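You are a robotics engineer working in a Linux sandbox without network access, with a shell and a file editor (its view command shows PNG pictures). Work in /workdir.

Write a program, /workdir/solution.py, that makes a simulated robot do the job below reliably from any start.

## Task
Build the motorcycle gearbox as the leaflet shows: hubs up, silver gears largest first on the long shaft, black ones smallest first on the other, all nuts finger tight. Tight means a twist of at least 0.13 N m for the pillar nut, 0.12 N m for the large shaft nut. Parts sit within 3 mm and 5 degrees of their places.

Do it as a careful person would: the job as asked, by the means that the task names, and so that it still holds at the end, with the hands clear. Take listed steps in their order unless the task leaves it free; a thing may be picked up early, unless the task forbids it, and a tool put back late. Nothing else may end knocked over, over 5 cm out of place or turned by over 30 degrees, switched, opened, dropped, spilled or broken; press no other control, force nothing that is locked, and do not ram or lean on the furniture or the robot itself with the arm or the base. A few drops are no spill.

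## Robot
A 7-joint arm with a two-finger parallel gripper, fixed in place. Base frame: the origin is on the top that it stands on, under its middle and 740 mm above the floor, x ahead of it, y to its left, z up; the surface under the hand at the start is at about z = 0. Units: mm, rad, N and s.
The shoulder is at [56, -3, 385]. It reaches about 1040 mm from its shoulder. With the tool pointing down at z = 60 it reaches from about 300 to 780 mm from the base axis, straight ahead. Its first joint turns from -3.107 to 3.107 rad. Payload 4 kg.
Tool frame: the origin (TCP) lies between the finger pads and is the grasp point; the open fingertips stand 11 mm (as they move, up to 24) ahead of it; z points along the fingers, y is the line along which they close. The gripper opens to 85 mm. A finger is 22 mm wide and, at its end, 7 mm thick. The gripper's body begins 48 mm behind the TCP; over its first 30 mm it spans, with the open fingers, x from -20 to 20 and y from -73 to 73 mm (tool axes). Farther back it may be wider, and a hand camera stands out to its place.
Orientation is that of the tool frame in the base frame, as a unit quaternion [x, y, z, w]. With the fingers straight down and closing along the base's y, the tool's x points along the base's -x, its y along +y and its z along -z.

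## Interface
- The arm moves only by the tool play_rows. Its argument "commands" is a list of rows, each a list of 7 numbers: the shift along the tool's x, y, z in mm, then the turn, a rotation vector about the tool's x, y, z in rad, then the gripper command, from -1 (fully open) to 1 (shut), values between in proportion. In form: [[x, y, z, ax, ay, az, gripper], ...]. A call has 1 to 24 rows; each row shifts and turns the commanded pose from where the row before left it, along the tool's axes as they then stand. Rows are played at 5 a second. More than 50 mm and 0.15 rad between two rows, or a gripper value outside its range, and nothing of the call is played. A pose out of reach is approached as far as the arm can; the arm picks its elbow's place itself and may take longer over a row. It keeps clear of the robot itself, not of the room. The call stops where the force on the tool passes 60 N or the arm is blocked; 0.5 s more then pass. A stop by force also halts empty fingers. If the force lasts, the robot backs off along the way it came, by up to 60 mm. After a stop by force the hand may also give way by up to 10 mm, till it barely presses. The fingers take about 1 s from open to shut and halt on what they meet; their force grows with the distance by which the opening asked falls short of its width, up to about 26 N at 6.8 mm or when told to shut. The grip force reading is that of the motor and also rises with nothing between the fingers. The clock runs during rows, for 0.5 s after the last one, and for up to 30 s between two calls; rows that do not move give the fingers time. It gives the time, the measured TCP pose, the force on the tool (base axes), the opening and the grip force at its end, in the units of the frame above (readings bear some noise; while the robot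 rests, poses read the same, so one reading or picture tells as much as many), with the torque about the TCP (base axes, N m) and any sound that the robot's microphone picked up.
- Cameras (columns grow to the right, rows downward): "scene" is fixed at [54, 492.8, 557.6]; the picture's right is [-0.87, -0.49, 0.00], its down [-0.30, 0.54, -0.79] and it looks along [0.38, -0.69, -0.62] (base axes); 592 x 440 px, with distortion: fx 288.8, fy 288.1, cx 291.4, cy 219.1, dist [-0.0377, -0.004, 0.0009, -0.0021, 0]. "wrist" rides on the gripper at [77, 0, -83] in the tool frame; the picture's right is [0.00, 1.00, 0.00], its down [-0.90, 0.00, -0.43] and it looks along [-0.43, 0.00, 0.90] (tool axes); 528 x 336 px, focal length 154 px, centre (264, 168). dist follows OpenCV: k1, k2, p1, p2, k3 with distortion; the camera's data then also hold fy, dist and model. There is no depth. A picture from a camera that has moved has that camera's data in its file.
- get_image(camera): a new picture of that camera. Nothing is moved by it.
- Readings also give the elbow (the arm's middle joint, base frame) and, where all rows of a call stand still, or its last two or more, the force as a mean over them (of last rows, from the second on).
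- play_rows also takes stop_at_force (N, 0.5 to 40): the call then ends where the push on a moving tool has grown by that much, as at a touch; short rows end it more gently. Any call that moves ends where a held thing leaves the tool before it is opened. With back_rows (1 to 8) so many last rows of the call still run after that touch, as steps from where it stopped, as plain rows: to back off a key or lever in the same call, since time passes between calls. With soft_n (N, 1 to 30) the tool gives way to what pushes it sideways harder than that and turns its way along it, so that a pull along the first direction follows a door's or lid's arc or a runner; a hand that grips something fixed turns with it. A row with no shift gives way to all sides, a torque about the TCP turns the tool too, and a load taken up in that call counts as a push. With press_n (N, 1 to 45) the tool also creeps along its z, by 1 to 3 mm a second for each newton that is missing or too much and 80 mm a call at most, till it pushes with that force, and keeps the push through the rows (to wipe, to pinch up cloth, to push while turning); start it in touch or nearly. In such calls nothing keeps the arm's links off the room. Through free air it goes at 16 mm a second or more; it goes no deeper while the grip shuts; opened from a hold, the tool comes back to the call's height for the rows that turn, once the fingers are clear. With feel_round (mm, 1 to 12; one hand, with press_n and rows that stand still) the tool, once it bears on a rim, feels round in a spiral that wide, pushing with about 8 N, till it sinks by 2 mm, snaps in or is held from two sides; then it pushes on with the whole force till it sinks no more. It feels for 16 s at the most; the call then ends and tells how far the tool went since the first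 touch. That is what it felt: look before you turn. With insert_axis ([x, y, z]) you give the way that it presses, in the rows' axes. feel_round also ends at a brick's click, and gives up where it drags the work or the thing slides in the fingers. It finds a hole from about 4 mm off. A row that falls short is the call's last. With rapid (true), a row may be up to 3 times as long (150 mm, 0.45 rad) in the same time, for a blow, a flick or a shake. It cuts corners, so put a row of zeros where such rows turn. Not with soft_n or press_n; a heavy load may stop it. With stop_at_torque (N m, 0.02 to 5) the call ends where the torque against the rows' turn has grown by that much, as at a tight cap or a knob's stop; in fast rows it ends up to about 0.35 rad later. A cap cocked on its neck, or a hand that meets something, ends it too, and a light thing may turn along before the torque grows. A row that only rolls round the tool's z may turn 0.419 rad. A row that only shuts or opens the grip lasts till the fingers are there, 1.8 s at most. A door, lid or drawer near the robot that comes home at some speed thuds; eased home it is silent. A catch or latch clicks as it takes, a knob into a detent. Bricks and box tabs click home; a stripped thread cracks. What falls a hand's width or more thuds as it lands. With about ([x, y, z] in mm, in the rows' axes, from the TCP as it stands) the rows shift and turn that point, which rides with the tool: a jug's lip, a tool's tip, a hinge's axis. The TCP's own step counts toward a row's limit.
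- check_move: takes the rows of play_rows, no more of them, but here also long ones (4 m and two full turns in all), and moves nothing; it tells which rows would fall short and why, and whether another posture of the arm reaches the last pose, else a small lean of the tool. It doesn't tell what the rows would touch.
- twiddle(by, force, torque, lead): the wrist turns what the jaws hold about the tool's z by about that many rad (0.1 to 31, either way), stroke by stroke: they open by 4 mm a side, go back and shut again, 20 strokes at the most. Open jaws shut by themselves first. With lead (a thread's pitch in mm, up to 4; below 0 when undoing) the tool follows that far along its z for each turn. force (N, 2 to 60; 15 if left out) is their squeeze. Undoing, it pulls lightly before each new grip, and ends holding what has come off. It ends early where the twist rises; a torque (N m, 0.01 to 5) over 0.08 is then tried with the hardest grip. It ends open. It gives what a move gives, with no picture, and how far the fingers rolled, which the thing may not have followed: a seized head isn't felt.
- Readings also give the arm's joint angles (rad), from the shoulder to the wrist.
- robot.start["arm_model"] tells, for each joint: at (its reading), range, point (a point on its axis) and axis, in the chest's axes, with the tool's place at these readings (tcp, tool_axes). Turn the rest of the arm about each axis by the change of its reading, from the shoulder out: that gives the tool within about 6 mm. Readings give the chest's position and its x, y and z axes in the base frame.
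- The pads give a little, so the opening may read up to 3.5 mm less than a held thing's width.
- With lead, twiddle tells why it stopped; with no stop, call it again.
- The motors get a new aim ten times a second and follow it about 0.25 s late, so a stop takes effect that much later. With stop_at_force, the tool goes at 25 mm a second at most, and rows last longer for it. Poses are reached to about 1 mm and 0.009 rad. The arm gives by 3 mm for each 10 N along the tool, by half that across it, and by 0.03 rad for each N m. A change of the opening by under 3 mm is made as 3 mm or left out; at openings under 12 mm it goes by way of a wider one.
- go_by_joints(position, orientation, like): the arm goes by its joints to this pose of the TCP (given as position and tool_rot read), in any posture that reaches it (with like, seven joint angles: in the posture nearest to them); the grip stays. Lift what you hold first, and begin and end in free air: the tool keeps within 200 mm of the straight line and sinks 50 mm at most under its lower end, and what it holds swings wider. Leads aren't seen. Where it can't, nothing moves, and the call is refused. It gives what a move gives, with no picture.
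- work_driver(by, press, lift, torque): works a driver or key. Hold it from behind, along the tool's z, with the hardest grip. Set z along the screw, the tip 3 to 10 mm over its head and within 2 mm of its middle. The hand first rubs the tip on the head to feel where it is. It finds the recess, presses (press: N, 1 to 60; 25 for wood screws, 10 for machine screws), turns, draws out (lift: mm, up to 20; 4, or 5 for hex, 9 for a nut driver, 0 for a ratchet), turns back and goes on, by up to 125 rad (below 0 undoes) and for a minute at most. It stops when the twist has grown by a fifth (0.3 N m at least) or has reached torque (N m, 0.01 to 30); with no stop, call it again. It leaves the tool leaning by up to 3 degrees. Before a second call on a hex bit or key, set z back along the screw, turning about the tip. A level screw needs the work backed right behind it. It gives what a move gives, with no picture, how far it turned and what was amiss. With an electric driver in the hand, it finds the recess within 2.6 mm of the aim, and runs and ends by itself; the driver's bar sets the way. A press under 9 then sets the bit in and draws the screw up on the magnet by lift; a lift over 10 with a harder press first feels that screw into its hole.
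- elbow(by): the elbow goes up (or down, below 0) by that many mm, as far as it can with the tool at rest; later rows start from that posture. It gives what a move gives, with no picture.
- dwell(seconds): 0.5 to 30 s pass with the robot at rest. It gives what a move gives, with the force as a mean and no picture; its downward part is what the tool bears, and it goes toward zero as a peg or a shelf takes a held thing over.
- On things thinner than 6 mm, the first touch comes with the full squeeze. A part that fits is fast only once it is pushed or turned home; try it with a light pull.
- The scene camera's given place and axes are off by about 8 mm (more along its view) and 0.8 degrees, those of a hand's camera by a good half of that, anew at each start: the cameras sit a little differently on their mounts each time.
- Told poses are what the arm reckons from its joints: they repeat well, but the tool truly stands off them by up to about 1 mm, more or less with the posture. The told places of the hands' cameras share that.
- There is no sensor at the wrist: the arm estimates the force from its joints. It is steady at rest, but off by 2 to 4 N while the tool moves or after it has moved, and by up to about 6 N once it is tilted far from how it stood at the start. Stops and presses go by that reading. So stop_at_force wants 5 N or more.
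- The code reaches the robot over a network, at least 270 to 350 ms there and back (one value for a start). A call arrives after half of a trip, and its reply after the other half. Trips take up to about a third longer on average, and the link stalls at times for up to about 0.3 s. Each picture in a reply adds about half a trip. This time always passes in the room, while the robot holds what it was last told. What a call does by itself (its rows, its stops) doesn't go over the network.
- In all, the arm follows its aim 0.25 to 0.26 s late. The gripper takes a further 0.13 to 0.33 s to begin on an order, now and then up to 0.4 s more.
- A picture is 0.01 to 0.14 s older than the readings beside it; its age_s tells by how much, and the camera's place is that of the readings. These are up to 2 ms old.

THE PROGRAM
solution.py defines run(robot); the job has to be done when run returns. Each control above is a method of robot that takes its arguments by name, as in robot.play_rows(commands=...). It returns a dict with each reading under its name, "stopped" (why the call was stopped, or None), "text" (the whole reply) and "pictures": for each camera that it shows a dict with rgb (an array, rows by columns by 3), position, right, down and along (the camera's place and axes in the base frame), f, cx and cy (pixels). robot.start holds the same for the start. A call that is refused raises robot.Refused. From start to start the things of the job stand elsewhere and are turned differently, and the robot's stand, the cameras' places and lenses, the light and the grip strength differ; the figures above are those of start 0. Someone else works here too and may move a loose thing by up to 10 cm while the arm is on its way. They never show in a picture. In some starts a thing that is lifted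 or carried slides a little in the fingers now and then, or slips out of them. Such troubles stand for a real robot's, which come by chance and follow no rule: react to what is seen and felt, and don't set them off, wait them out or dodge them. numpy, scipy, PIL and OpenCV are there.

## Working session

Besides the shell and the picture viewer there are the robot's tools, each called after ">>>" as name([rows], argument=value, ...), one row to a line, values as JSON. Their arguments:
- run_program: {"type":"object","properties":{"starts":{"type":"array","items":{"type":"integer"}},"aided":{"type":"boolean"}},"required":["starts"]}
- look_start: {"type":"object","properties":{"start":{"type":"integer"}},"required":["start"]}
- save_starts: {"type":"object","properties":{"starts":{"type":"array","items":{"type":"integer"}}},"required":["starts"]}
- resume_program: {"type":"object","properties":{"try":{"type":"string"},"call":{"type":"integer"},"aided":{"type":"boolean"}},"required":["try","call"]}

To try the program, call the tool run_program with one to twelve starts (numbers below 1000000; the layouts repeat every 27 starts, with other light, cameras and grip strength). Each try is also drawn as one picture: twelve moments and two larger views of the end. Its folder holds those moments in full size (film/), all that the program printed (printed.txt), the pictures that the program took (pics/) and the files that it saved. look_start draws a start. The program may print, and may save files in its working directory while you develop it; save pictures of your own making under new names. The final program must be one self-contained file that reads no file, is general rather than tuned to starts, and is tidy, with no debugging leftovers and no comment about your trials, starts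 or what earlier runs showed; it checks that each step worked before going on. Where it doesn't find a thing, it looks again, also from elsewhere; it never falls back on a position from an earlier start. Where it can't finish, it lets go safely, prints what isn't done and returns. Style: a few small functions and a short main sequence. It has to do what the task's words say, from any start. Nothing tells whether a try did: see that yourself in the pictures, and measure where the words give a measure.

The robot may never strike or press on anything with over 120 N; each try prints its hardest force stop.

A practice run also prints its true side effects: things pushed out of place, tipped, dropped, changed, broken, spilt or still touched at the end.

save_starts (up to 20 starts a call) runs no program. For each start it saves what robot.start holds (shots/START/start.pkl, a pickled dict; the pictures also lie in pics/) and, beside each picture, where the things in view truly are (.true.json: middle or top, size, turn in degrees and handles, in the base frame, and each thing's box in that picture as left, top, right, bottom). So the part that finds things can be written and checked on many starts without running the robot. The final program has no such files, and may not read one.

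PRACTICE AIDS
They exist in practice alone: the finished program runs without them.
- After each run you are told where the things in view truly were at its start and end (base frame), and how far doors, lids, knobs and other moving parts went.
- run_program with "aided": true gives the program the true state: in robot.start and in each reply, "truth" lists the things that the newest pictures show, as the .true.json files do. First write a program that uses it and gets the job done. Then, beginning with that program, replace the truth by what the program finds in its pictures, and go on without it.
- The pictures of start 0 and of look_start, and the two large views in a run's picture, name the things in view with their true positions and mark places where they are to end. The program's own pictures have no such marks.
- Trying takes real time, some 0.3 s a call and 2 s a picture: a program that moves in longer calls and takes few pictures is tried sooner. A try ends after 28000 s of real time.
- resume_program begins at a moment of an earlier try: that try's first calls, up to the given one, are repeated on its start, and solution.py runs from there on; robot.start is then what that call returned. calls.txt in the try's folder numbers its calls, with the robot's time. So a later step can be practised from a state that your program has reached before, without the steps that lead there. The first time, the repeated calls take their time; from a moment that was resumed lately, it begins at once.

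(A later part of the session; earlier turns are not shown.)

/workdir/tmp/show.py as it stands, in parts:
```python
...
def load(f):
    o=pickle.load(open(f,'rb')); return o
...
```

```bash
cd /workdir/runs; for s in 136 139 141 142 145 147 148 151 153 156 157 159; do echo == $s; grep -E "TROUBLE|END|CRASH|refused" 022_start$s/log.txt | cut -c1-120 | uniq -c; done
```

```text
== 136
      1     refused go_by_joints it found no way there; nothing moved
      1    TROUBLE the fingers missed the large silver gear
      1     TROUBLE a move was cut short
      7    TROUBLE the small black gear is not in sight
      1  END cpu 82.901013121
== 139
      1     TROUBLE a move was cut short
      1     refused go_by_joints it found no way there; nothing moved
      1  END cpu 58.068909407
== 141
      1  END cpu 56.757655598
== 142
      1    TROUBLE the fingers missed the small silver gear
      1    TROUBLE the pillar sleeve is not on its post
      1    TROUBLE the pillar sleeve is not in sight
      6    TROUBLE the pillar sleeve is out of reach
      1  END cpu 58.603626747
== 145
      1     refused go_by_joints it found no way there; nothing moved
      1    TROUBLE the pillar sleeve is not on its post
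      2    TROUBLE the pillar sleeve is not in sight
      1      refused go_by_joints it found no way there; nothing moved
      1    TROUBLE the pillar sleeve is not in sight
      2      refused go_by_joints it found no way there; nothing moved
      2    TROUBLE the pillar sleeve is not in sight
      1      refused go_by_joints it found no way there; nothing moved
      2    TROUBLE the pillar sleeve is not in sight
      1  END cpu 76.705611872
== 147
      1     refused go_by_joints it found no way there; nothing moved
      2      refused go_by_joints it found no way there; nothing moved
      4     refused go_by_joints it found no way there; nothing moved
      1     TROUBLE a move was cut short
      2     refused go_by_joints it found no way there; nothing moved
      1    TROUBLE the pillar sleeve is not on its post
      3      refused go_by_joints it found no way there; nothing moved
      1    TROUBLE the pillar sleeve is not in sight
      1    TROUBLE the fingers met something on their way to the pillar sleeve
      2    TROUBLE the pillar sleeve is not in sight
      2      refused go_by_joints it found no way there; nothing moved
      1    TROUBLE the pillar sleeve is not in sight
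      1      refused go_by_joints it found no way there; nothing moved
      1    TROUBLE the pillar sleeve is not in sight
      1  END cpu 86.060264043
== 148
      1     refused go_by_joints it found no way there; nothing moved
      1  END cpu 65.19654317
== 151
      2     refused go_by_joints it found no way there; nothing moved
      1    TROUBLE the small black gear did not come up
      1     TROUBLE a move was cut short
      7    TROUBLE the fingers met something on their way to the large black gear
      1  END cpu 55.945506151
== 153
      1   TROUBLE there is no room to fit the pillar sleeve
      1    TROUBLE the pillar sleeve is not on its post
      5    TROUBLE the pillar sleeve is not in sight
      1    TROUBLE the pillar sleeve is out of reach
      1  END cpu 82.127384911
== 156
      4     refused go_by_joints it found no way there; nothing moved
      2      refused go_by_joints it found no way there; nothing moved
      3     refused go_by_joints it found no way there; nothing moved
      2      refused go_by_joints it found no way there; nothing moved
      2     refused go_by_joints it found no way there; nothing moved
      1  END cpu 37.997919407
== 157
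      1    TROUBLE the small black gear did not come up
      1    TROUBLE the largest black gear did not come up
      5    TROUBLE the pillar sleeve is not in sight
      1      refused go_by_joints it found no way there; nothing moved
      3    TROUBLE the pillar sleeve is not in sight
      1  END cpu 77.121010266
== 159
      1     refused go_by_joints it found no way there; nothing moved
      1    TROUBLE the fingers missed the smallest silver gear
      1     refused go_by_joints it found no way there; nothing moved
      8    TROUBLE the large shaft nut is not in sight
      1  END cpu 83.589167649
```

```bash
cd /workdir/runs; for s in 142 145 147 153; do echo == $s; grep -B14 -A2 -E "TROUBLE the pillar sleeve is not on" 022_start$s/log.txt | cut -c1-220; done
```

```text
== 142
   . 236 1r  p=[606.2  23.1 144.8] F=[-1.1 -0.7 -0.6] Mz=-0.02 w=30.8 q3=0.0 
   travel [598.6  52.7  90.4] h-17l45 [call 236 t=524 pic 40]
   . 240 2r  p=[635.3  40.5  54.5] F=[-0.7  0.7  0.4] Mz=-0.08 w=30.8 q3=0.0 
   . 241 1r {'stop_at_force': 7} p=[662.2  33.   26.8] F=[-1.7  2.2 -0.4] Mz=-0.18 w=30.8 q3=0.0 
   . 242 1r  p=[662.   33.4  27. ] F=[-1.6  2.2  0. ] Mz=-0.18 w=18.4 q3=0.0 
   . 243 3r  p=[662.   34.  106.6] F=[-0.1 -0.3 -1.1] Mz=-0.01 w=18.4 q3=0.1 
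  lower pillar sleeve@-70 [31.7  0.  56.1] (gap 6.0 h375 l-45 z20.0) [call 243 t=538 pic 41]
   travel [385.5  17.2 227. ] h15l-45 [call 243 t=538 pic 41]
   . 246 4r {'stop_at_force': 7} p=[384.7  17.7  78.9] F=[-2.9  0.1 -1.3] Mz=0.0 w=18.4 q3=0.0 
  . 247 1r  p=[385.5  17.2  79. ] F=[-2.2 -1.  -1.5] Mz=0.06 w=29.6 q3=0.0 
  press_home pillar sleeve@-70 (gap 6.0 h375 l-45 z20.0) [call 247 t=556 pic 41]
   . 248 2r  p=[385.1  17.3 128.6] F=[-1.4  0.2 -3.1] Mz=0.04 w=29.6 q3=0.0 
   . 249 1r  p=[385.4  17.3 129.1] F=[-1.7  0.6 -2.2] Mz=0.08 w=14.5 q3=0.0 
   . 250 1r {'stop_at_force': 12} p=[388.5  18.4 113.2] F=[2.6 2.4 3.4] Mz=-0.07 w=12.4 q3=0.0 
   TROUBLE the pillar sleeve is not on its post
 withdraw  [call 250 t=561 pic 41]
  . 251 3r  p=[385.4  17.1 166.5] F=[-1.8 -0.6 -0.8] Mz=-0.1 w=11.2 q3=0.0 stopped in row 3: the held thing left the tool; the commanded pose is now the measured one
== 145
   . 202 1r  p=[410.5 396.8 145.4] F=[-0.6  1.7 -0.4] Mz=0.14 w=30.8 q3=0.0 
   travel [400.9 436.3  90.4] h-13l45 [call 202 t=467 pic 36]
   . 205 2r  p=[435.4 430.3  54.6] F=[-0.1 -0.6  1.6] Mz=0.08 w=30.8 q3=0.0 
   . 206 1r {'stop_at_force': 7} p=[462.9 422.5  26.4] F=[-1.  -0.6  0.6] Mz=0.06 w=30.8 q3=0.1 
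   . 207 1r  p=[462.6 422.5  26.4] F=[-1.  -0.6  0.6] Mz=0.06 w=18.8 q3=0.1 
   . 208 3r  p=[462.8 421.9 107.1] F=[-1.7  1.   1. ] Mz=-0.12 w=18.8 q3=0.0 
  lower pillar sleeve@-70 [31.7  0.  56.1] (gap 6.0 h420 l-45 z20.0) [call 208 t=481 pic 37]
   travel [258.8 236.  227. ] h60l-45 [call 208 t=481 pic 37]
   . 210 4r {'stop_at_force': 7} p=[258.4 235.4  80.6] F=[0.1 0.8 3.6] Mz=0.14 w=18.8 q3=-0.0 stopped in row 4: the force on the tool changed by as much as was asked; the commanded pose now lies on the row's line, as far
  . 211 1r  p=[258.5 236.2  80.5] F=[0.  0.9 2.2] Mz=0.1 w=29.2 q3=-0.0 
  press_home pillar sleeve@-70 (gap 6.0 h420 l-45 z20.0) [call 211 t=498 pic 37]
   . 212 2r  p=[258.5 235.3 129.4] F=[-0.9  1.2  1.8] Mz=0.05 w=28.8 q3=-0.0 
   . 213 1r  p=[258.6 235.3 128.9] F=[-0.9  1.1  1.6] Mz=0.04 w=14.0 q3=-0.0 
   . 214 1r {'stop_at_force': 12} p=[259.5 236.7 113.3] F=[-0.8  2.3  8.1] Mz=0.29 w=15.2 q3=-0.0 
   TROUBLE the pillar sleeve is not on its post
 withdraw  [call 214 t=503 pic 37]
  . 215 3r  p=[258.4 235.9 193. ] F=[-1.9  2.2  0.6] Mz=0.43 w=14.0 q3=-0.0 
== 147
   . 244 2r  p=[137.9 292.6  59.5] F=[-1.1 -0.3  1.3] Mz=-0.1 w=29.6 q3=-0.0 
   . 245 2r {'stop_at_force': 7} p=[136.5 268.   27.7] F=[-0.5 -1.   0.6] Mz=-0.09 w=29.6 q3=-0.0 
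   . 246 1r  p=[136.3 268.2  27.8] F=[-1.1 -0.8  1.4] Mz=-0.07 w=18.5 q3=-0.0 
   . 247 3r  p=[135.9 268.4 108. ] F=[-0.7 -0.6 -0.6] Mz=-0.26 w=18.5 q3=-0.0 
  lower pillar sleeve@-70 [-35.5   0.   50.8] (gap 4.7 h0 l52 z20.0) [call 247 t=557 pic 47]
   travel [311.7 250.8 224.3] h0l52 [call 247 t=557 pic 47]
    refused go_by_joints it found no way there; nothing moved
    . 249 21r  p=[312.  250.6 225.1] F=[-0.1 -0.7  1.4] Mz=-0.01 w=18.5 q3=0.3 
   . 250 4r {'stop_at_force': 7} p=[311.6 250.1  80.1] F=[-1.  -1.3  2.7] Mz=0.03 w=18.5 q3=0.1 stopped in row 4: the force on the tool changed by as much as was asked; the commanded pose now lies on the row's line, as f
  . 251 1r  p=[312.3 251.3  80.2] F=[-1.  -0.2  1.8] Mz=-0.09 w=29.6 q3=0.1 
  press_home pillar sleeve@-70 (gap 4.7 h0 l52 z20.0) [call 251 t=573 pic 47]
   . 252 2r  p=[312.2 251.1 127.5] F=[ 0.2 -1.1  1.8] Mz=-0.06 w=29.6 q3=0.2 
   . 253 1r  p=[312.3 251.1 127.1] F=[ 0.6 -1.2  1.9] Mz=-0.03 w=14.5 q3=0.2 
   . 254 1r {'stop_at_force': 12} p=[310.6 249.8 112.5] F=[0.1 0.  0.6] Mz=-0.05 w=19.9 q3=0.2 stopped in row 1: the force on the tool changed by as much as was asked; the commanded pose now lies on the row's line, as fa
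   TROUBLE the pillar sleeve is not on its post
 withdraw  [call 254 t=579 pic 47]
  . 255 3r  p=[312.3 251.1 175.3] F=[-0.3 -0.6  2.2] Mz=-0.11 w=14.5 q3=0.2 stopped in row 3: the held thing left the tool; the commanded pose is now the measured one
== 153
   . 225 2r  p=[422.3 338.6  54.4] F=[ 0.8  0.3 -0.6] Mz=0.31 w=31.3 q3=-0.1 
   . 226 1r {'stop_at_force': 7} p=[409.3 363.2  26.7] F=[ 1.5 -3.1  0.7] Mz=0.27 w=31.3 q3=-0.1 
   . 227 1r  p=[409.4 362.9  26.7] F=[ 1.6 -3.1  0.9] Mz=0.28 w=18.4 q3=-0.1 
   . 228 3r  p=[408.4 363.3 107.1] F=[-0.2  0.5 -1.7] Mz=0.21 w=18.4 q3=-0.1 
  lower pillar sleeve@-70 [31.7  0.  56.1] (gap 6.0 h420 l-45 z20.0) [call 228 t=547 pic 45]
   travel [518.3 171.1 227. ] h60l-45 [call 228 t=547 pic 45]
   . 231 4r {'stop_at_force': 7} p=[518.4 170.9 181.8] F=[1.4 1.2 1. ] Mz=-0.46 w=18.4 q3=0.0 stopped in row 2: the force on the tool changed by as much as was asked; the commanded pose now lies on the row's line, as far
   . 232 2r {'feel_round': 4} p=[517.7 171.1 101.5] F=[1.7 0.9 1. ] Mz=-0.48 w=18.4 q3=-0.0 the tool went since the first touch: [-0.7, 0.1, -79.9]
   . 233 1r {'stop_at_force': 7} p=[517.6 170.9  79.6] F=[ 1.9  2.  -0.2] Mz=-0.43 w=18.4 q3=-0.0 
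  . 234 1r  p=[517.6 170.9  79.9] F=[1.9 1.9 0.2] Mz=-0.43 w=29.7 q3=-0.0 
  press_home pillar sleeve@-70 (gap 6.0 h420 l-45 z20.0) [call 234 t=573 pic 45]
   . 235 2r  p=[517.9 171.5 129.5] F=[-0.1  2.2  0.7] Mz=-0.19 w=29.7 q3=-0.0 
   . 236 1r  p=[517.2 171.4 128.7] F=[-0.3  1.2 -0.6] Mz=-0.26 w=14.5 q3=-0.0 
   . 237 1r {'stop_at_force': 12} p=[518.7 172.4 113.1] F=[2.6 2.4 4.8] Mz=-0.42 w=15.2 q3=-0.0 
   TROUBLE the pillar sleeve is not on its post
 withdraw  [call 237 t=577 pic 45]
  . 238 3r  p=[517.6 171.9 195.1] F=[ 1.3  1.7 -2. ] Mz=-0.39 w=14.5 q3=-0.0 
```

```bash
cd /workdir/runs; grep -n -E "^ ?(fit|DONE|PARTS)|TROUBLE" 022_start136/log.txt | cut -c1-700 | head -30; echo; grep -B40 -A25 -m1 -E "TROUBLE a move was cut" 022_start136/log.txt | cut -c1-260
```

```text
45: PARTS [319.4 -35.5   0. ] 225.07080943933744 [ 0.1 -3.9  3.5  1.  -2.9 -1.5] <largest silver gear [ 325.2 -270.2    0. ] y-29 s45 n10> <smallest black gear [ 361.2 -159.5    0. ] y-74 s67 n13> <large silver gear [ 164.2 -307.1    0. ] y-72 s45 n10> <small black gear [756.9  52.    0. ] y62 s36 n9> <small silver gear [  -6.2 -164.5    0. ] y47 s31 n3> <large black gear [469.6  39.8   0. ] y29 s123 n14> <smallest silver gear [  88.9 -377.4    0. ] y-60 s45 n10> <largest black gear [192.  126.1   0. ] y-16 s46 n8> <pillar sleeve [515. 200.   0.] y0 s34 n5> <pillar sleeve [584.4 194.2   0. ] y0 s31 n6> <bearing bridge [608.9 257.7   0. ] y-69 s46 n7> <shaft bearing [ 106.6 -237.7    0. ] y-5
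48: fit largest silver gear@21 [call 56 t=138 pic 20]
70: DONE largest silver gear@21 []
73: fit smallest black gear@-21 [call 76 t=179 pic 22]
90: DONE smallest black gear@-21 []
93: fit large silver gear@21 [call 91 t=213 pic 24]
104:   TROUBLE the fingers missed the large silver gear
108: fit large silver gear@21 [call 103 t=237 pic 26]
132: DONE large silver gear@21 []
135: fit small black gear@-21 [call 124 t=286 pic 29]
150:    TROUBLE a move was cut short
154: fit small black gear@-21 [call 138 t=324 pic 31]
187:   TROUBLE the small black gear is not in sight
189: fit small black gear@-21 [call 181 t=412 pic 47]
226:   TROUBLE the small black gear is not in sight
228: fit small black gear@-21 [call 230 t=508 pic 65]
261:   TROUBLE the small black gear is not in sight
263: fit small black gear@-21 [call 270 t=581 pic 81]
296:   TROUBLE the small black gear is not in sight
298: fit small black gear@-21 [call 315 t=672 pic 97]
331:   TROUBLE the small black gear is not in sight
333: fit small black gear@-21 [call 353 t=754 pic 113]
366:   TROUBLE the small black gear is not in sight
368: fit small black gear@-21 [call 392 t=837 pic 129]
405:   TROUBLE the small black gear is not in sight

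    travel [ 179.2 -232.2  132. ] h-101l0 [call 103 t=237 pic 26]
   look_at [ 201.9 -225.5    0. ] 215.00 0 [call 105 t=240 pic 27]
    travel [ 136.7 -266.5  132. ] h32l0 [call 105 t=240 pic 27]
  find -> <large silver gear [ 202.2 -225.8    0. ] y-60 s58 n2>
  plan -> (gap 17.8 h-45 l0 z0.0) (gap 4.6 h360 l0 z65.0)
  take <large silver gear [ 202.2 -225.8    0. ] y-60 s58 n2> large silver gear (gap 17.8 h-45 l0 z0.0) [call 107 t=249 pic 28]
   . 108 1r  p=[ 136.5 -266.8  131.8] F=[-0.4  1.4  1.3] Mz=-0.01 w=38.0 q3=-0.0 
   travel [ 202.2 -225.8  124.8] h-45l0 [call 108 t=253 pic 28]
   . 111 2r  p=[ 202.5 -226.3   74.2] F=[-0.8 -1.3  2.7] Mz=-0.04 w=38.0 q3=-0.0 
   . 112 2r {'stop_at_force': 7} p=[ 201.9 -225.8   34.2] F=[-1.4  2.7  1.2] Mz=0.06 w=38.0 q3=-0.0 
   . 113 1r  p=[ 201.9 -225.9   34.5] F=[-1.1  3.2  1.4] Mz=0.06 w=25.2 q3=-0.0 
   . 114 3r  p=[ 202.1 -225.8  115.6] F=[ 0.7  2.  -2.7] Mz=-0.05 w=25.2 q3=0.0 
  lower large silver gear@21 [ 0.  -0.  34.8] (gap 4.6 h360 l0 z65.0) [call 114 t=267 pic 29]
   travel [304.5 -50.4 199.8] h0l0 [call 114 t=267 pic 29]
   . 117 3r {'stop_at_force': 7} p=[304.5 -50.2 140.6] F=[-1.1  2.7 -1.9] Mz=-0.02 w=25.2 q3=-0.0 stopped in row 2: the force on the tool changed by as much as was asked; the commanded pose now lies on the row's line, as far along as the tool got
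   . 118 1r  p=[304.5 -50.3 139.5] F=[0.  4.2 0.4] Mz=-0.02 w=25.2 q3=-0.0 
   . 119 2r  p=[304.6 -50.1 139. ] F=[ 0.1  2.6 -0.3] Mz=-0.04 w=25.2 q3=-0.1 
   . 120 4r  p=[304.8 -50.5 138.2] F=[-0.9  1.6 -1.2] Mz=0.0 w=25.2 q3=0.0 
   . 121 2r  p=[304.8 -50.2 138.7] F=[ 1.2  4.  -0.7] Mz=-0.07 w=25.2 q3=-0.0 
   . 122 1r {'stop_at_force': 7} p=[304.6 -50.2 100.2] F=[-1.4  4.1  0. ] Mz=0.07 w=25.2 q3=-0.0 
  . 123 1r  p=[304.5 -50.5  99.9] F=[-1.9  1.3 -0.2] Mz=0.0 w=35.7 q3=-0.0 
  press_home large silver gear@21 (gap 4.6 h360 l0 z65.0) [call 123 t=285 pic 29]
 DONE large silver gear@21 []
 withdraw  [call 123 t=285 pic 29]
  . 124 3r  p=[304.3 -51.4 195.4] F=[ 0.2  1.3 -0.7] Mz=-0.03 w=35.7 q3=-0.0 
 fit small black gear@-21 [call 124 t=286 pic 29]
   look_at [756.9  52.    0. ] 205.00 0 [call 124 t=286 pic 29]
    travel [703.6  48.  194.9] h4l15 [call 124 t=286 pic 29]
  find -> <small black gear [756.9  52.5   0. ] y-30 s58 n10>
  plan -> (gap 18.8 h210 l-22 z0.0) (gap 2.8 h405 l-22 z41.0)
  take <small black gear [756.9  52.5   0. ] y-30 s58 n10> small black gear (gap 18.8 h210 l-22 z0.0) [call 126 t=290 pic 30]
   . 127 1r  p=[703.3  47.2 194.9] F=[-1.6  2.6 -1. ] Mz=-0.19 w=38.9 q3=-0.0 
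   travel [725.6  34.4 120.6] h-150l-22 [call 127 t=295 pic 30]
   . 132 2r  p=[742.5  43.5  74.5] F=[-1.5  1.3  0.1] Mz=-0.21 w=38.9 q3=0.0 
   . 133 2r {'stop_at_force': 7} p=[754.3  51.1  37.5] F=[-2.1  0.5  2.7] Mz=-0.06 w=38.9 q3=0.0 
   . 134 1r  p=[754.4  51.2  37.6] F=[-2.4  0.6  3.1] Mz=-0.05 w=26.0 q3=0.0 
   . 135 3r  p=[754.   50.9 117. ] F=[ 1.2 -0.2 -1.7] Mz=-0.04 w=26.0 q3=0.1 
  lower small black gear@-21 [11.6 -0.  35.4] (gap 2.8 h405 l-22 z41.0) [call 135 t=314 pic 31]
   travel [336.  -18.9 202.2] h45l-22 [call 135 t=314 pic 31]
    . 136 0r  p=[374.3  -0.1 188.7] F=[-1.5 -0.1 -0.2] Mz=0.18 w=0.0 q3=-0.0 stopped: the held thing left the tool; the commanded pose is now the measured one
    TROUBLE a move was cut short
 withdraw  [call 136 t=321 pic 31]
  . 137 1r  p=[374.4  -0.1 188.5] F=[-1.5  0.  -0.2] Mz=0.18 w=28.8 q3=-0.0 
  . 138 1r  p=[374.8   0.1 195. ] F=[-0.1  0.3 -4.3] Mz=0.07 w=28.8 q3=-0.0 
 fit small black gear@-21 [call 138 t=324 pic 31]
   look_at [372.   0.   0.] 320 0 [call 138 t=324 pic 31]
    travel [295.   0. 237.] h0l0 [call 138 t=324 pic 31]
   look_at [ 220. -216.    0.] 320 0 [call 140 t=326 pic 32]
    travel [ 149.4 -185.3  237. ] h-23l0 [call 140 t=326 pic 32]
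   look_at [ -36. -248.    0.] 320 0 [call 143 t=332 pic 33]
    travel [  -7.4 -174.1  251.4] h-111l-10 [call 143 t=332 pic 33]
   look_at [ 100. -464.    0.] 320 0 [call 145 t=336 pic 34]
    travel [  93.4 -387.3  237. ] h-85l0 [call 145 t=336 pic 34]
   look_at [ 364. -408.    0.] 320 0 [call 147 t=340 pic 35]
    travel [ 318.  -346.3  237. ] h-53l0 [call 147 t=340 pic 35]
   look_at [ 540. -208.    0.] 320 0 [call 149 t=343 pic 36]
    travel [ 469.3 -177.4  237. ] h-23l0 [call 149 t=343 pic 36]
   look_at [652.  40.   0.] 320 0 [call 151 t=347 pic 37]
    travel [575.2  34.8 237. ] h4l0 [call 151 t=347 pic 37]
   look_at [508. 264.   0.] 320 0 [call 153 t=350 pic 38]
    travel [441.7 224.9 237. ] h31l0 [call 153 t=350 pic 38]
   look_at [268. 232.   0.] 320 0 [call 155 t=354 pic 39]
    travel [216.6 174.7 237. ] h48l0 [call 155 t=354 pic 39]
   look_at [484. 480.   0.] 320 0 [call 157 t=357 pic 40]
    travel [433.  422.3 237. ] h49l0 [call 157 t=357 pic 40]
   look_at [724. 288.   0.] 320 0 [call 159 t=362 pic 41]
```

```bash
cd /workdir/runs; ls 022_start136; cat 022_start136/printed.txt | head; ls 022_start136/film
```

```text
calls.txt
film
film.png
log.txt
pics
pics.pkl
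printed.txt
solution.py
Stopped: the small black gear is not in sight. Not done: small black gear, small silver gear, large black gear, smallest silver gear, largest black gear, pillar sleeve, pillar sleeve, bearing bridge, shaft bearing, shaft bearing, pillar nut, pillar nut, front sprocket, large shaft nut
00_0s.png
01_45s.png
02_73s.png
03_120s.png
04_177s.png
05_223s.png
06_310s.png
07_385s.png
08_535s.png
09_742s.png
10_825s.png
11_939s.png
```

```bash
cd /workdir; cat > tmp/mont.py <<'E'
import sys,pickle,numpy as np,cv2
from PIL import Image
run=sys.argv[1]; idx=[int(a) for a in sys.argv[2].split(',')]; sc=float(sys.argv[3]) if len(sys.argv)>3 else 1.5
P=pickle.load(open(f'/workdir/runs/{run}/pics.pkl','rb'))
ims=[]
for i in idx:
    im=cv2.resize(P[i]['rgb'],None,fx=sc,fy=sc,interpolation=cv2.INTER_CUBIC).copy()
    cv2.putText(im,str(i),(5,20),0,.7,(255,255,0),2); ims.append(im)
c=2 if len(ims)>1 else 1
while len(ims)%c: ims.append(ims[0]*0)
Image.fromarray(np.vstack([np.hstack(ims[i:i+c]) for i in range(0,len(ims),c)])).save('/workdir/tmp/m.png')
E
python tmp/mont.py 022_start136 35,36
```

```text
(no output)
```

View /workdir/tmp/m.png

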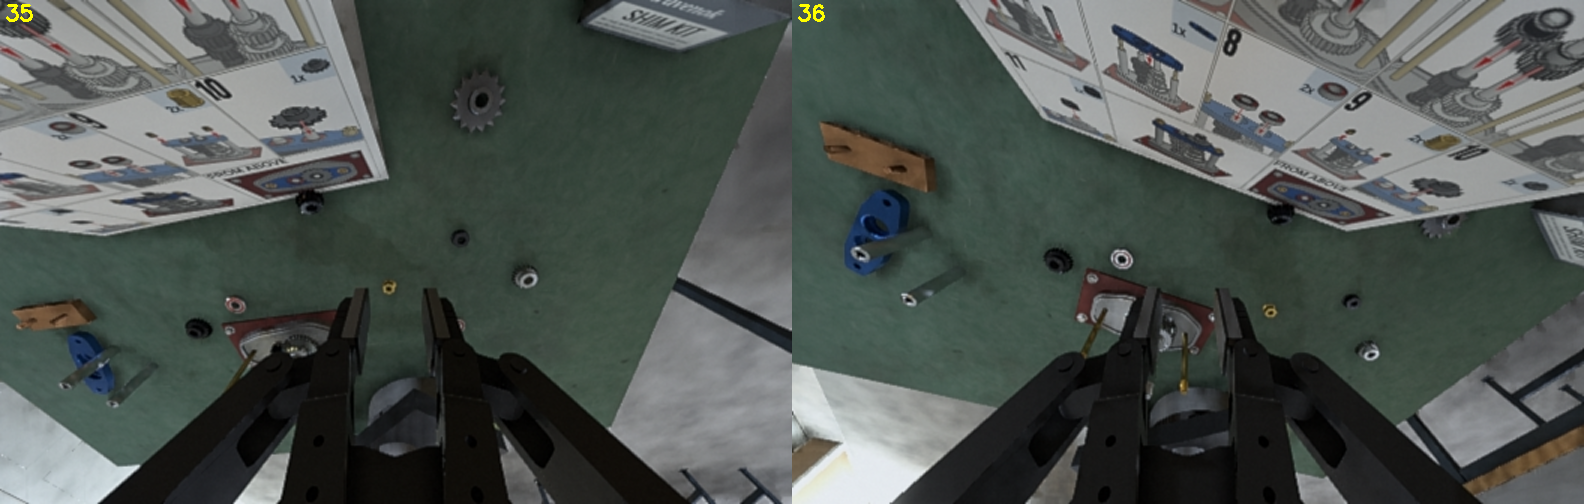

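```bash
cd /workdir/runs; for s in 139 147 151 157; do echo == $s; grep -B7 -A22 -E "TROUBLE (a move was cut|.*did not come up)" 022_start$s/log.txt | grep -v -E "^ +travel|look_at" | cut -c1-200; done
```

```text
== 139
   . 123 2r  p=[788.5 206.5  76.3] F=[0.3 0.6 0. ] Mz=0.09 w=37.5 q3=0.0 
   . 124 2r {'stop_at_force': 7} p=[793.1 209.7  35.5] F=[-1.9  0.7  0.2] Mz=0.01 w=37.5 q3=0.1 
   . 125 1r  p=[792.8 209.   35.8] F=[-1.9  0.7 -0.5] Mz=0.01 w=26.0 q3=0.1 
   . 126 3r  p=[791.7 208.8 115.3] F=[-0.6  1.8  0.2] Mz=0.09 w=26.0 q3=0.1 
  lower small black gear@-21 [ 5.4 -0.  35.7] (gap 5.4 h405 l-8 z41.0) [call 126 t=298 pic 27]
    . 128 0r  p=[577.9 121.9 201.3] F=[ 0.3  0.4 -0.8] Mz=-0.09 w=0.0 q3=-0.0 heard: thud stopped: the held thing left the tool; the commanded pose is now the measured one
    TROUBLE a move was cut short
 withdraw  [call 128 t=306 pic 27]
  . 129 1r  p=[577.6 122.7 200.8] F=[ 0.3  0.7 -0.4] Mz=-0.19 w=28.8 q3=-0.0 
 fit small black gear@-21 [call 129 t=307 pic 27]
  find -> <small black gear [581.5 123.    0. ] y-69 s49 n2>
  plan -> (gap 10.5 h-39 l-8 z0.0) (gap 5.4 h405 l-8 z41.0)
  take <small black gear [581.5 123.    0. ] y-69 s49 n2> small black gear (gap 10.5 h-39 l-8 z0.0) [call 133 t=318 pic 29]
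   . 134 1r  p=[508.4 104.8 121.9] F=[-0.3  0.9  0.3] Mz=0.0 w=38.0 q3=-0.0 
   . 137 2r  p=[585.6 120.   75.7] F=[-0.7  0.3  0. ] Mz=-0.01 w=38.0 q3=0.0 
   . 138 2r {'stop_at_force': 7} p=[580.9 123.6  36.4] F=[-0.4  0.2 -0.1] Mz=-0.01 w=38.0 q3=0.0 
   . 139 1r  p=[581.  123.5  36.8] F=[-0.4  0.4  0. ] Mz=0.0 w=25.2 q3=0.0 
   . 140 3r  p=[581.1 122.9 116.3] F=[ 0.1 -0.3 -2.5] Mz=-0.1 w=25.2 q3=0.0 
  lower small black gear@-21 [ 5.4 -0.  35.7] (gap 5.4 h405 l-8 z41.0) [call 140 t=332 pic 30]
   . 142 4r {'stop_at_force': 7} p=[299.4 -58.5 151.7] F=[-0.8  1.4 -1.4] Mz=0.11 w=25.2 q3=0.0 stopped in row 2: the force on the tool changed by as much as was asked; the commanded pose now lies on 
   . 143 2r {'feel_round': 4} p=[299.4 -55.9  77. ] F=[0.3 0.7 1.9] Mz=0.18 w=25.2 q3=0.1 the tool went since the first touch: [0.5, 0.9, -72.5]
   . 144 1r {'stop_at_force': 7} p=[299.4 -55.9  76.6] F=[-0.6  0.3 -0.3] Mz=0.12 w=25.2 q3=0.1 stopped in row 1: the force on the tool changed by as much as was asked; the commanded pose now lies on 
  . 145 1r  p=[299.4 -55.9  76.6] F=[-0.7  0.4 -0.4] Mz=0.12 w=35.5 q3=0.1 
== 147
   . 215 2r {'stop_at_force': 7} p=[136.9 268.4  27.9] F=[ 0.4 -0.5  1.3] Mz=-0.18 w=30.9 q3=-0.0 
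   . 216 1r  p=[136.8 268.4  28. ] F=[ 0.5 -0.6  1.5] Mz=-0.18 w=18.5 q3=-0.0 
   . 217 3r  p=[137.4 268.3 107.6] F=[-0.3 -0.5  0.8] Mz=-0.25 w=18.5 q3=-0.0 
  lower pillar sleeve@-70 [-35.5   0.   50.8] (gap 4.7 h0 l52 z20.0) [call 217 t=464 pic 40]
    refused go_by_joints it found no way there; nothing moved
    . 220 19r  p=[233.4 349.9 184.3] F=[-0.5 -0.3  0. ] Mz=-0.07 w=18.5 q3=-1.6 out of reach, approached as far as the arm can: row 16 (row 16: joint 6, 7 at its end (1 is at the shoulder); short by 3
    TROUBLE a move was cut short
 withdraw  [call 220 t=486 pic 40]
  . 221 2r  p=[232.9 349.5 234.9] F=[-1.  -0.5 -0.4] Mz=-0.15 w=18.5 q3=-1.6 
  set_down [137.3 268.5  27.7] h85l-38 [call 221 t=487 pic 40]
    refused go_by_joints it found no way there; nothing moved
    . 222 18r  p=[136.6 267.3 108.2] F=[-1.  -1.1  0.6] Mz=-0.11 w=18.5 q3=-1.4 
   . 223 3r {'stop_at_force': 7} p=[136.2 267.4  27.8] F=[-0.6 -0.2  1.6] Mz=-0.06 w=18.5 q3=-1.3 stopped in row 3: the force on the tool changed by as much as was asked; the commanded pose now lies o
   . 224 1r  p=[136.2 267.3  27.8] F=[-0.5 -0.5  0.9] Mz=-0.05 w=29.6 q3=-1.3 
  . 225 5r  p=[137.  268.2 195. ] F=[-0.2 -0.9  1.1] Mz=-0.22 w=29.6 q3=-1.4 
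 fit pillar sleeve@-70 [call 225 t=500 pic 40]
== 151
  take <small black gear [ 677.8 -385.2    0. ] y85 s113 n16> small black gear (gap 5.1 h100 l-8 z0.0) [call 102 t=260 pic 26]
   . 103 1r  p=[ 612.2 -343.9  161.1] F=[-1.8  0.6 -1.3] Mz=0.05 w=38.1 q3=0.0 
   . 108 2r  p=[ 676.8 -379.8   75.9] F=[-0.1  1.  -0.4] Mz=0.01 w=38.1 q3=-0.0 
   . 109 2r {'stop_at_force': 7} p=[ 677.8 -385.2   36.8] F=[-1.4  1.2 -0.1] Mz=0.07 w=38.1 q3=-0.0 
   . 110 1r  p=[ 677.8 -385.1   36.7] F=[-1.2  2.2  0.1] Mz=0.06 w=25.1 q3=-0.0 
   . 111 3r  p=[ 678.1 -384.5  116.2] F=[-0.4  2.2  0.3] Mz=0.15 w=0.0 q3=-0.0 stopped in row 3: the held thing left the tool; the commanded pose is now the measured one
   TROUBLE the small black gear did not come up
 withdraw  [call 111 t=286 pic 27]
  . 112 1r  p=[ 678.2 -384.5  116.1] F=[-0.4  2.3  0.1] Mz=0.14 w=28.8 q3=-0.0 
  . 113 2r  p=[ 678.  -384.5  194.1] F=[ 0.1  2.  -1.6] Mz=0.11 w=28.8 q3=-0.0 
 fit small black gear@-21 [call 113 t=290 pic 27]
  find -> <small black gear [ 680.5 -387.3    0. ] y84 s52 n2>
  plan -> (gap 14.8 h99 l-15 z0.0) (gap 6.5 h360 l-15 z41.0)
  take <small black gear [ 680.5 -387.3    0. ] y84 s52 n2> small black gear (gap 14.8 h99 l-15 z0.0) [call 117 t=300 pic 29]
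   . 118 1r  p=[ 614.7 -346.6  161.6] F=[-1.   1.  -0.3] Mz=0.29 w=38.1 q3=0.0 
   . 121 2r  p=[ 679.9 -377.2   75.9] F=[-0.6  1.1  1.9] Mz=0.03 w=38.1 q3=-0.0 
   . 122 1r {'stop_at_force': 7} p=[ 681.2 -387.9   36.6] F=[-0.2  1.5  1.2] Mz=0.17 w=38.1 q3=-0.0 
   . 123 1r  p=[ 681.1 -387.3   35.9] F=[-0.2  1.3  1. ] Mz=0.2 w=25.1 q3=-0.0 
   . 124 3r  p=[ 680.6 -387.2  116. ] F=[ 0.   0.5 -1.8] Mz=0.09 w=25.1 q3=-0.0 
  lower small black gear@-21 [10.1 -0.  35.4] (gap 6.5 h360 l-15 z41.0) [call 124 t=320 pic 30]
   . 126 4r {'stop_at_force': 7} p=[ 570.  -200.2   85.4] F=[ 0.9  0.9 -1.6] Mz=0.11 w=25.1 q3=0.0 stopped in row 4: the force on the tool changed by as much as was asked; the commanded pose now lies 
   . 127 1r  p=[ 569.9 -200.2   85.5] F=[1.5 1.2 0.7] Mz=0.1 w=25.1 q3=0.0 
   . 128 2r  p=[ 569.5 -200.1   83.9] F=[ 2.1  0.5 -1.6] Mz=0.22 w=25.1 q3=-0.0 
--
   . 160 2r  p=[ 849.7 -458.2   53.4] F=[0.7 3.5 1.3] Mz=-0.28 w=37.5 q3=0.1 
   . 161 2r {'stop_at_force': 7} p=[ 877.9 -476.9   33. ] F=[ 1.5  2.  -0.9] Mz=-0.18 w=37.5 q3=0.3 
   . 162 1r  p=[ 877.6 -477.7   32.7] F=[1.5 1.5 1.9] Mz=-0.18 w=25.7 q3=0.3 
   . 163 3r  p=[ 877.8 -477.3  112. ] F=[ 0.9  3.2 -1.2] Mz=-0.16 w=25.7 q3=0.2 
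  lower large black gear@-21 [-19.   -0.   31.5] (gap 2.1 h270 l58 z59.0) [call 163 t=406 pic 34]
    . 164 0r  p=[ 606.3 -174.   131.6] F=[1.1 0.5 0.9] Mz=-0.3 w=0.0 q3=0.2 stopped: the held thing left the tool; the commanded pose is now the measured one
    TROUBLE a move was cut short
 withdraw  [call 164 t=414 pic 34]
  . 165 1r  p=[ 606.6 -172.3  130.6] F=[1.2 1.7 1. ] Mz=-0.26 w=28.8 q3=0.2 
  . 166 2r  p=[ 606.3 -173.1  194.6] F=[0.6 0.8 0.2] Mz=-0.14 w=28.8 q3=0.2 
 fit large black gear@-21 [call 166 t=418 pic 34]
  find -> <large black gear [ 733.4 -171.9    0. ] y-84 s37 n2>
  plan -> (gap 33.2 h-9 l0 z0.0) (gap 6.5 h345 l0 z59.0)
  take <large black gear [ 733.4 -171.9    0. ] y-84 s37 n2> large black gear (gap 33.2 h-9 l0 z0.0) [call 181 t=450 pic 40]
   . 182 1r  p=[ 661.1 -150.4  126. ] F=[ 0.2  2.1 -0.2] Mz=0.06 w=38.1 q3=0.0 
   . 185 2r  p=[ 731.5 -170.    75.4] F=[-1.1  1.8 -1.2] Mz=0.11 w=38.1 q3=-0.0 
== 157
  take <small black gear [326.5 239.6   0. ] y3 s78 n10> small black gear (gap 47.8 h48 l0 z0.0) [call 111 t=302 pic 28]
   . 112 1r  p=[268.6 188.6 122. ] F=[-0.6 -0.4  2.6] Mz=-0.04 w=38.1 q3=-0.0 
   . 115 2r  p=[326.5 239.8  74.4] F=[-0.5  1.   0.4] Mz=0.14 w=37.7 q3=-0.0 
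   . 116 2r {'stop_at_force': 7} p=[326.3 240.2  35.1] F=[-0.6  0.1 -0.3] Mz=-0.13 w=37.7 q3=-0.0 
   . 117 1r  p=[326.2 240.1  35.2] F=[-0.5  0.3 -0.2] Mz=-0.14 w=25.2 q3=-0.0 
   . 118 3r  p=[326.  240.2 115.7] F=[-0.2  0.8 -0.4] Mz=-0.1 w=0.0 q3=-0.0 stopped in row 3: the held thing left the tool; the commanded pose is now the measured one
   TROUBLE the small black gear did not come up
 withdraw  [call 118 t=314 pic 29]
  . 119 1r  p=[326.  240.2 115.5] F=[-0.3  0.7 -0.4] Mz=-0.11 w=28.9 q3=-0.0 
  . 120 2r  p=[326.3 240.5 195.4] F=[-0.5 -0.1 -2.9] Mz=-0.05 w=28.9 q3=-0.0 
 fit small black gear@-21 [call 120 t=317 pic 29]
  find -> <small black gear [322.2 243.6   0. ] y-45 s57 n2>
  plan -> (gap 47.8 h45 l0 z0.0) (gap 5.7 h405 l0 z41.0)
  take <small black gear [322.2 243.6   0. ] y-45 s57 n2> small black gear (gap 47.8 h45 l0 z0.0) [call 124 t=322 pic 31]
   . 125 1r  p=[266.  191.2 122. ] F=[-0.3  0.  -0.1] Mz=0.02 w=38.1 q3=-0.0 
   . 128 2r  p=[321.8 244.4  74.8] F=[-0.6  1.4 -1. ] Mz=0.0 w=38.1 q3=-0.0 
   . 129 1r {'stop_at_force': 7} p=[321.6 243.9  34.4] F=[0.6 0.8 1. ] Mz=0.0 w=38.1 q3=-0.0 
   . 130 1r  p=[321.6 243.9  34.8] F=[0.6 1.  1.3] Mz=-0.01 w=25.2 q3=-0.0 
   . 131 3r  p=[321.3 244.2 115.2] F=[ 1.2  0.3 -0.9] Mz=-0.07 w=25.2 q3=-0.0 
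  lower small black gear@-21 [ 0.  -0.  34.8] (gap 5.7 h405 l0 z41.0) [call 131 t=335 pic 32]
   . 134 4r {'stop_at_force': 7} p=[332.  -20.7  85. ] F=[ 1.   1.8 -0.8] Mz=0.1 w=25.2 q3=-0.0 stopped in row 4: the force on the tool changed by as much as was asked; the commanded pose now lies on 
   . 135 1r  p=[332.  -20.9  84.7] F=[1.6 2.5 1.2] Mz=0.06 w=25.2 q3=-0.0 
   . 136 2r  p=[332.  -20.9  84.5] F=[2.6 2.  3. ] Mz=-0.02 w=25.2 q3=-0.0 
--
  take <largest black gear [506.8 108.5   0. ] y10 s165 n22> largest black gear (gap 47.8 h10 l0 z0.0) [call 219 t=508 pic 39]
   . 220 1r  p=[432.6  89.6 129.9] F=[-1.2  0.6  1.7] Mz=-0.03 w=37.7 q3=-0.0 
   . 223 2r  p=[507.2 108.6  74.2] F=[-0.6  0.8  0.9] Mz=0.17 w=37.7 q3=0.0 
   . 224 2r {'stop_at_force': 7} p=[507.9 108.6  34.1] F=[-1.1 -0.3 -0.9] Mz=0.34 w=37.7 q3=0.0 
   . 225 1r  p=[507.9 108.5  34.7] F=[-1.1 -0.3 -0.6] Mz=0.29 w=25.5 q3=0.0 
   . 226 3r  p=[507.2 109.2 115.6] F=[-2.4  1.7 -0.6] Mz=-0.35 w=21.8 q3=0.0 
   TROUBLE the largest black gear did not come up
 withdraw  [call 226 t=520 pic 40]
  . 227 4r  p=[507.  108.3 119.5] F=[-0.6  1.3  0.1] Mz=-0.14 w=0.0 q3=0.0 stopped in row 1: the held thing left the tool; the commanded pose is now the measured one
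  set_down [507.5 108.8  34.8] h10l0 [call 227 t=521 pic 40]
   . 229 3r {'stop_at_force': 7} p=[507.6 108.9  41.9] F=[1.2 2.  0. ] Mz=0.12 w=0.0 q3=0.0 stopped in row 3: the force on the tool changed by as much as was asked; the commanded pose now lies on the 
   . 230 1r  p=[507.5 108.8  41.8] F=[ 1.7  2.4 -0.3] Mz=0.07 w=28.9 q3=0.0 
  . 231 4r  p=[507.6 108.8 195.2] F=[ 0.  -1.2 -0.5] Mz=-0.22 w=28.9 q3=0.0 
 fit largest black gear@-21 [call 231 t=530 pic 40]
  find -> <largest black gear [509.5 106.6   0. ] y22 s54 n2>
  plan -> (gap 47.8 h367 l0 z0.0) (gap 6.0 h375 l0 z77.0)
  take <largest black gear [509.5 106.6   0. ] y22 s54 n2> largest black gear (gap 47.8 h367 l0 z0.0) [call 235 t=535 pic 42]
   . 236 1r  p=[434.9  88.5 129.8] F=[-2.4  0.8 -0.6] Mz=0.18 w=38.1 q3=-0.0 
   . 239 2r  p=[509.1 107.1  74.3] F=[-0.4  0.2 -1. ] Mz=0.06 w=38.1 q3=0.0 
   . 240 2r {'stop_at_force': 7} p=[510.4 107.1  34.6] F=[-0.1  1.3  0.6] Mz=0.14 w=38.1 q3=0.0 
   . 241 1r  p=[510.3 107.2  35. ] F=[0.8 2.1 0.6] Mz=0.07 w=25.9 q3=-0.0 
   . 242 3r  p=[509.4 106.9 114.5] F=[ 1.3  1.3 -1.8] Mz=-0.13 w=25.9 q3=0.0 
  lower largest black gear@-21 [ 0.  -0.  34.8] (gap 6.0 h375 l0 z77.0) [call 242 t=548 pic 43]
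```

```bash
cd /workdir/runs; for d in 0*; do [ -f $d/log.txt ] && awk -v d=$d '/^ ?fit /{f=$0} /left the tool/{print d, substr(f,1,60), "|", substr($0,1,70)}' $d/log.txt; done; echo; for d in 0*; do [ -f $d/log.txt ] && echo -n "$d:$(grep -c '^ *DONE' $d/log.txt) "; done
```

```text
011_start67  | stroke 13: t=562.2 p=[350.5  21.9 149.3] F=[1.0, -0.4, 2.1] M=[0.02, -
011_start67  | stroke 14: t=571.9 p=[349.7  23.8 149.2] F=[0.8, 1.2, -0.4] M=[-0.05, 
011_start67  | regrip: t=807.3 p=[412.9 -44.  163. ] F=[1.8, 1.9, -0.8] M=[-0.24, 0.3
021_start135  fit pillar nut@70 [call 428 t=1058 pic 85] |     . 455 0r  p=[268.8 308.2 235.4] F=[ 0.4 -0.1 -0.7] Mz=-0.08 w=0.0 
022_start136  fit small black gear@-21 [call 124 t=286 pic 29] |     . 136 0r  p=[374.3  -0.1 188.7] F=[-1.5 -0.1 -0.2] Mz=0.18 w=0.0 q
022_start139  fit small black gear@-21 [call 114 t=266 pic 25] |     . 128 0r  p=[577.9 121.9 201.3] F=[ 0.3  0.4 -0.8] Mz=-0.09 w=0.0 
022_start142  fit pillar sleeve@-70 [call 233 t=517 pic 39] |   . 251 3r  p=[385.4  17.1 166.5] F=[-1.8 -0.6 -0.8] Mz=-0.1 w=11.2 q3
022_start147  fit pillar sleeve@-70 [call 225 t=500 pic 40] |   . 255 3r  p=[312.3 251.1 175.3] F=[-0.3 -0.6  2.2] Mz=-0.11 w=14.5 q
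022_start151  fit small black gear@-21 [call 100 t=258 pic 25] |    . 111 3r  p=[ 678.1 -384.5  116.2] F=[-0.4  2.2  0.3] Mz=0.15 w=0.0
022_start151  fit large black gear@-21 [call 154 t=381 pic 32] |     . 164 0r  p=[ 606.3 -174.   131.6] F=[1.1 0.5 0.9] Mz=-0.3 w=0.0 q
022_start151  fit large black gear@-21 [call 166 t=418 pic 34] |   . 187 4r  p=[ 730.6 -171.3  113.6] F=[-0.7  1.9  0. ] Mz=-0.13 w=38.
022_start157  fit small black gear@-21 [call 108 t=296 pic 27] |    . 118 3r  p=[326.  240.2 115.7] F=[-0.2  0.8 -0.4] Mz=-0.1 w=0.0 q3
022_start157  fit largest black gear@-21 [call 216 t=504 pic 38] |   . 227 4r  p=[507.  108.3 119.5] F=[-0.6  1.3  0.1] Mz=-0.14 w=0.0 q3

007_start13:0 008_start67:0 009_start67:0 010_start67:0 011_start67:0 012_start67:0 013_start103:0 013_start112:0 013_start122:0 017_start122:0 018_start112:0 018_start121:0 018_start130:0 019_start109:0 019_start111:0 019_start114:0 019_start115:0 019_start116:0 019_start118:0 019_start120:0 019_start124:0 019_start126:0 021_start135:13 021_start138:13 022_start136:3 022_start139:17 022_start141:17 022_start142:9 022_start145:9 022_start147:9 022_start148:17 022_start151:5 022_start153:9 022_start156:5 022_start157:9 022_start159:16 
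```

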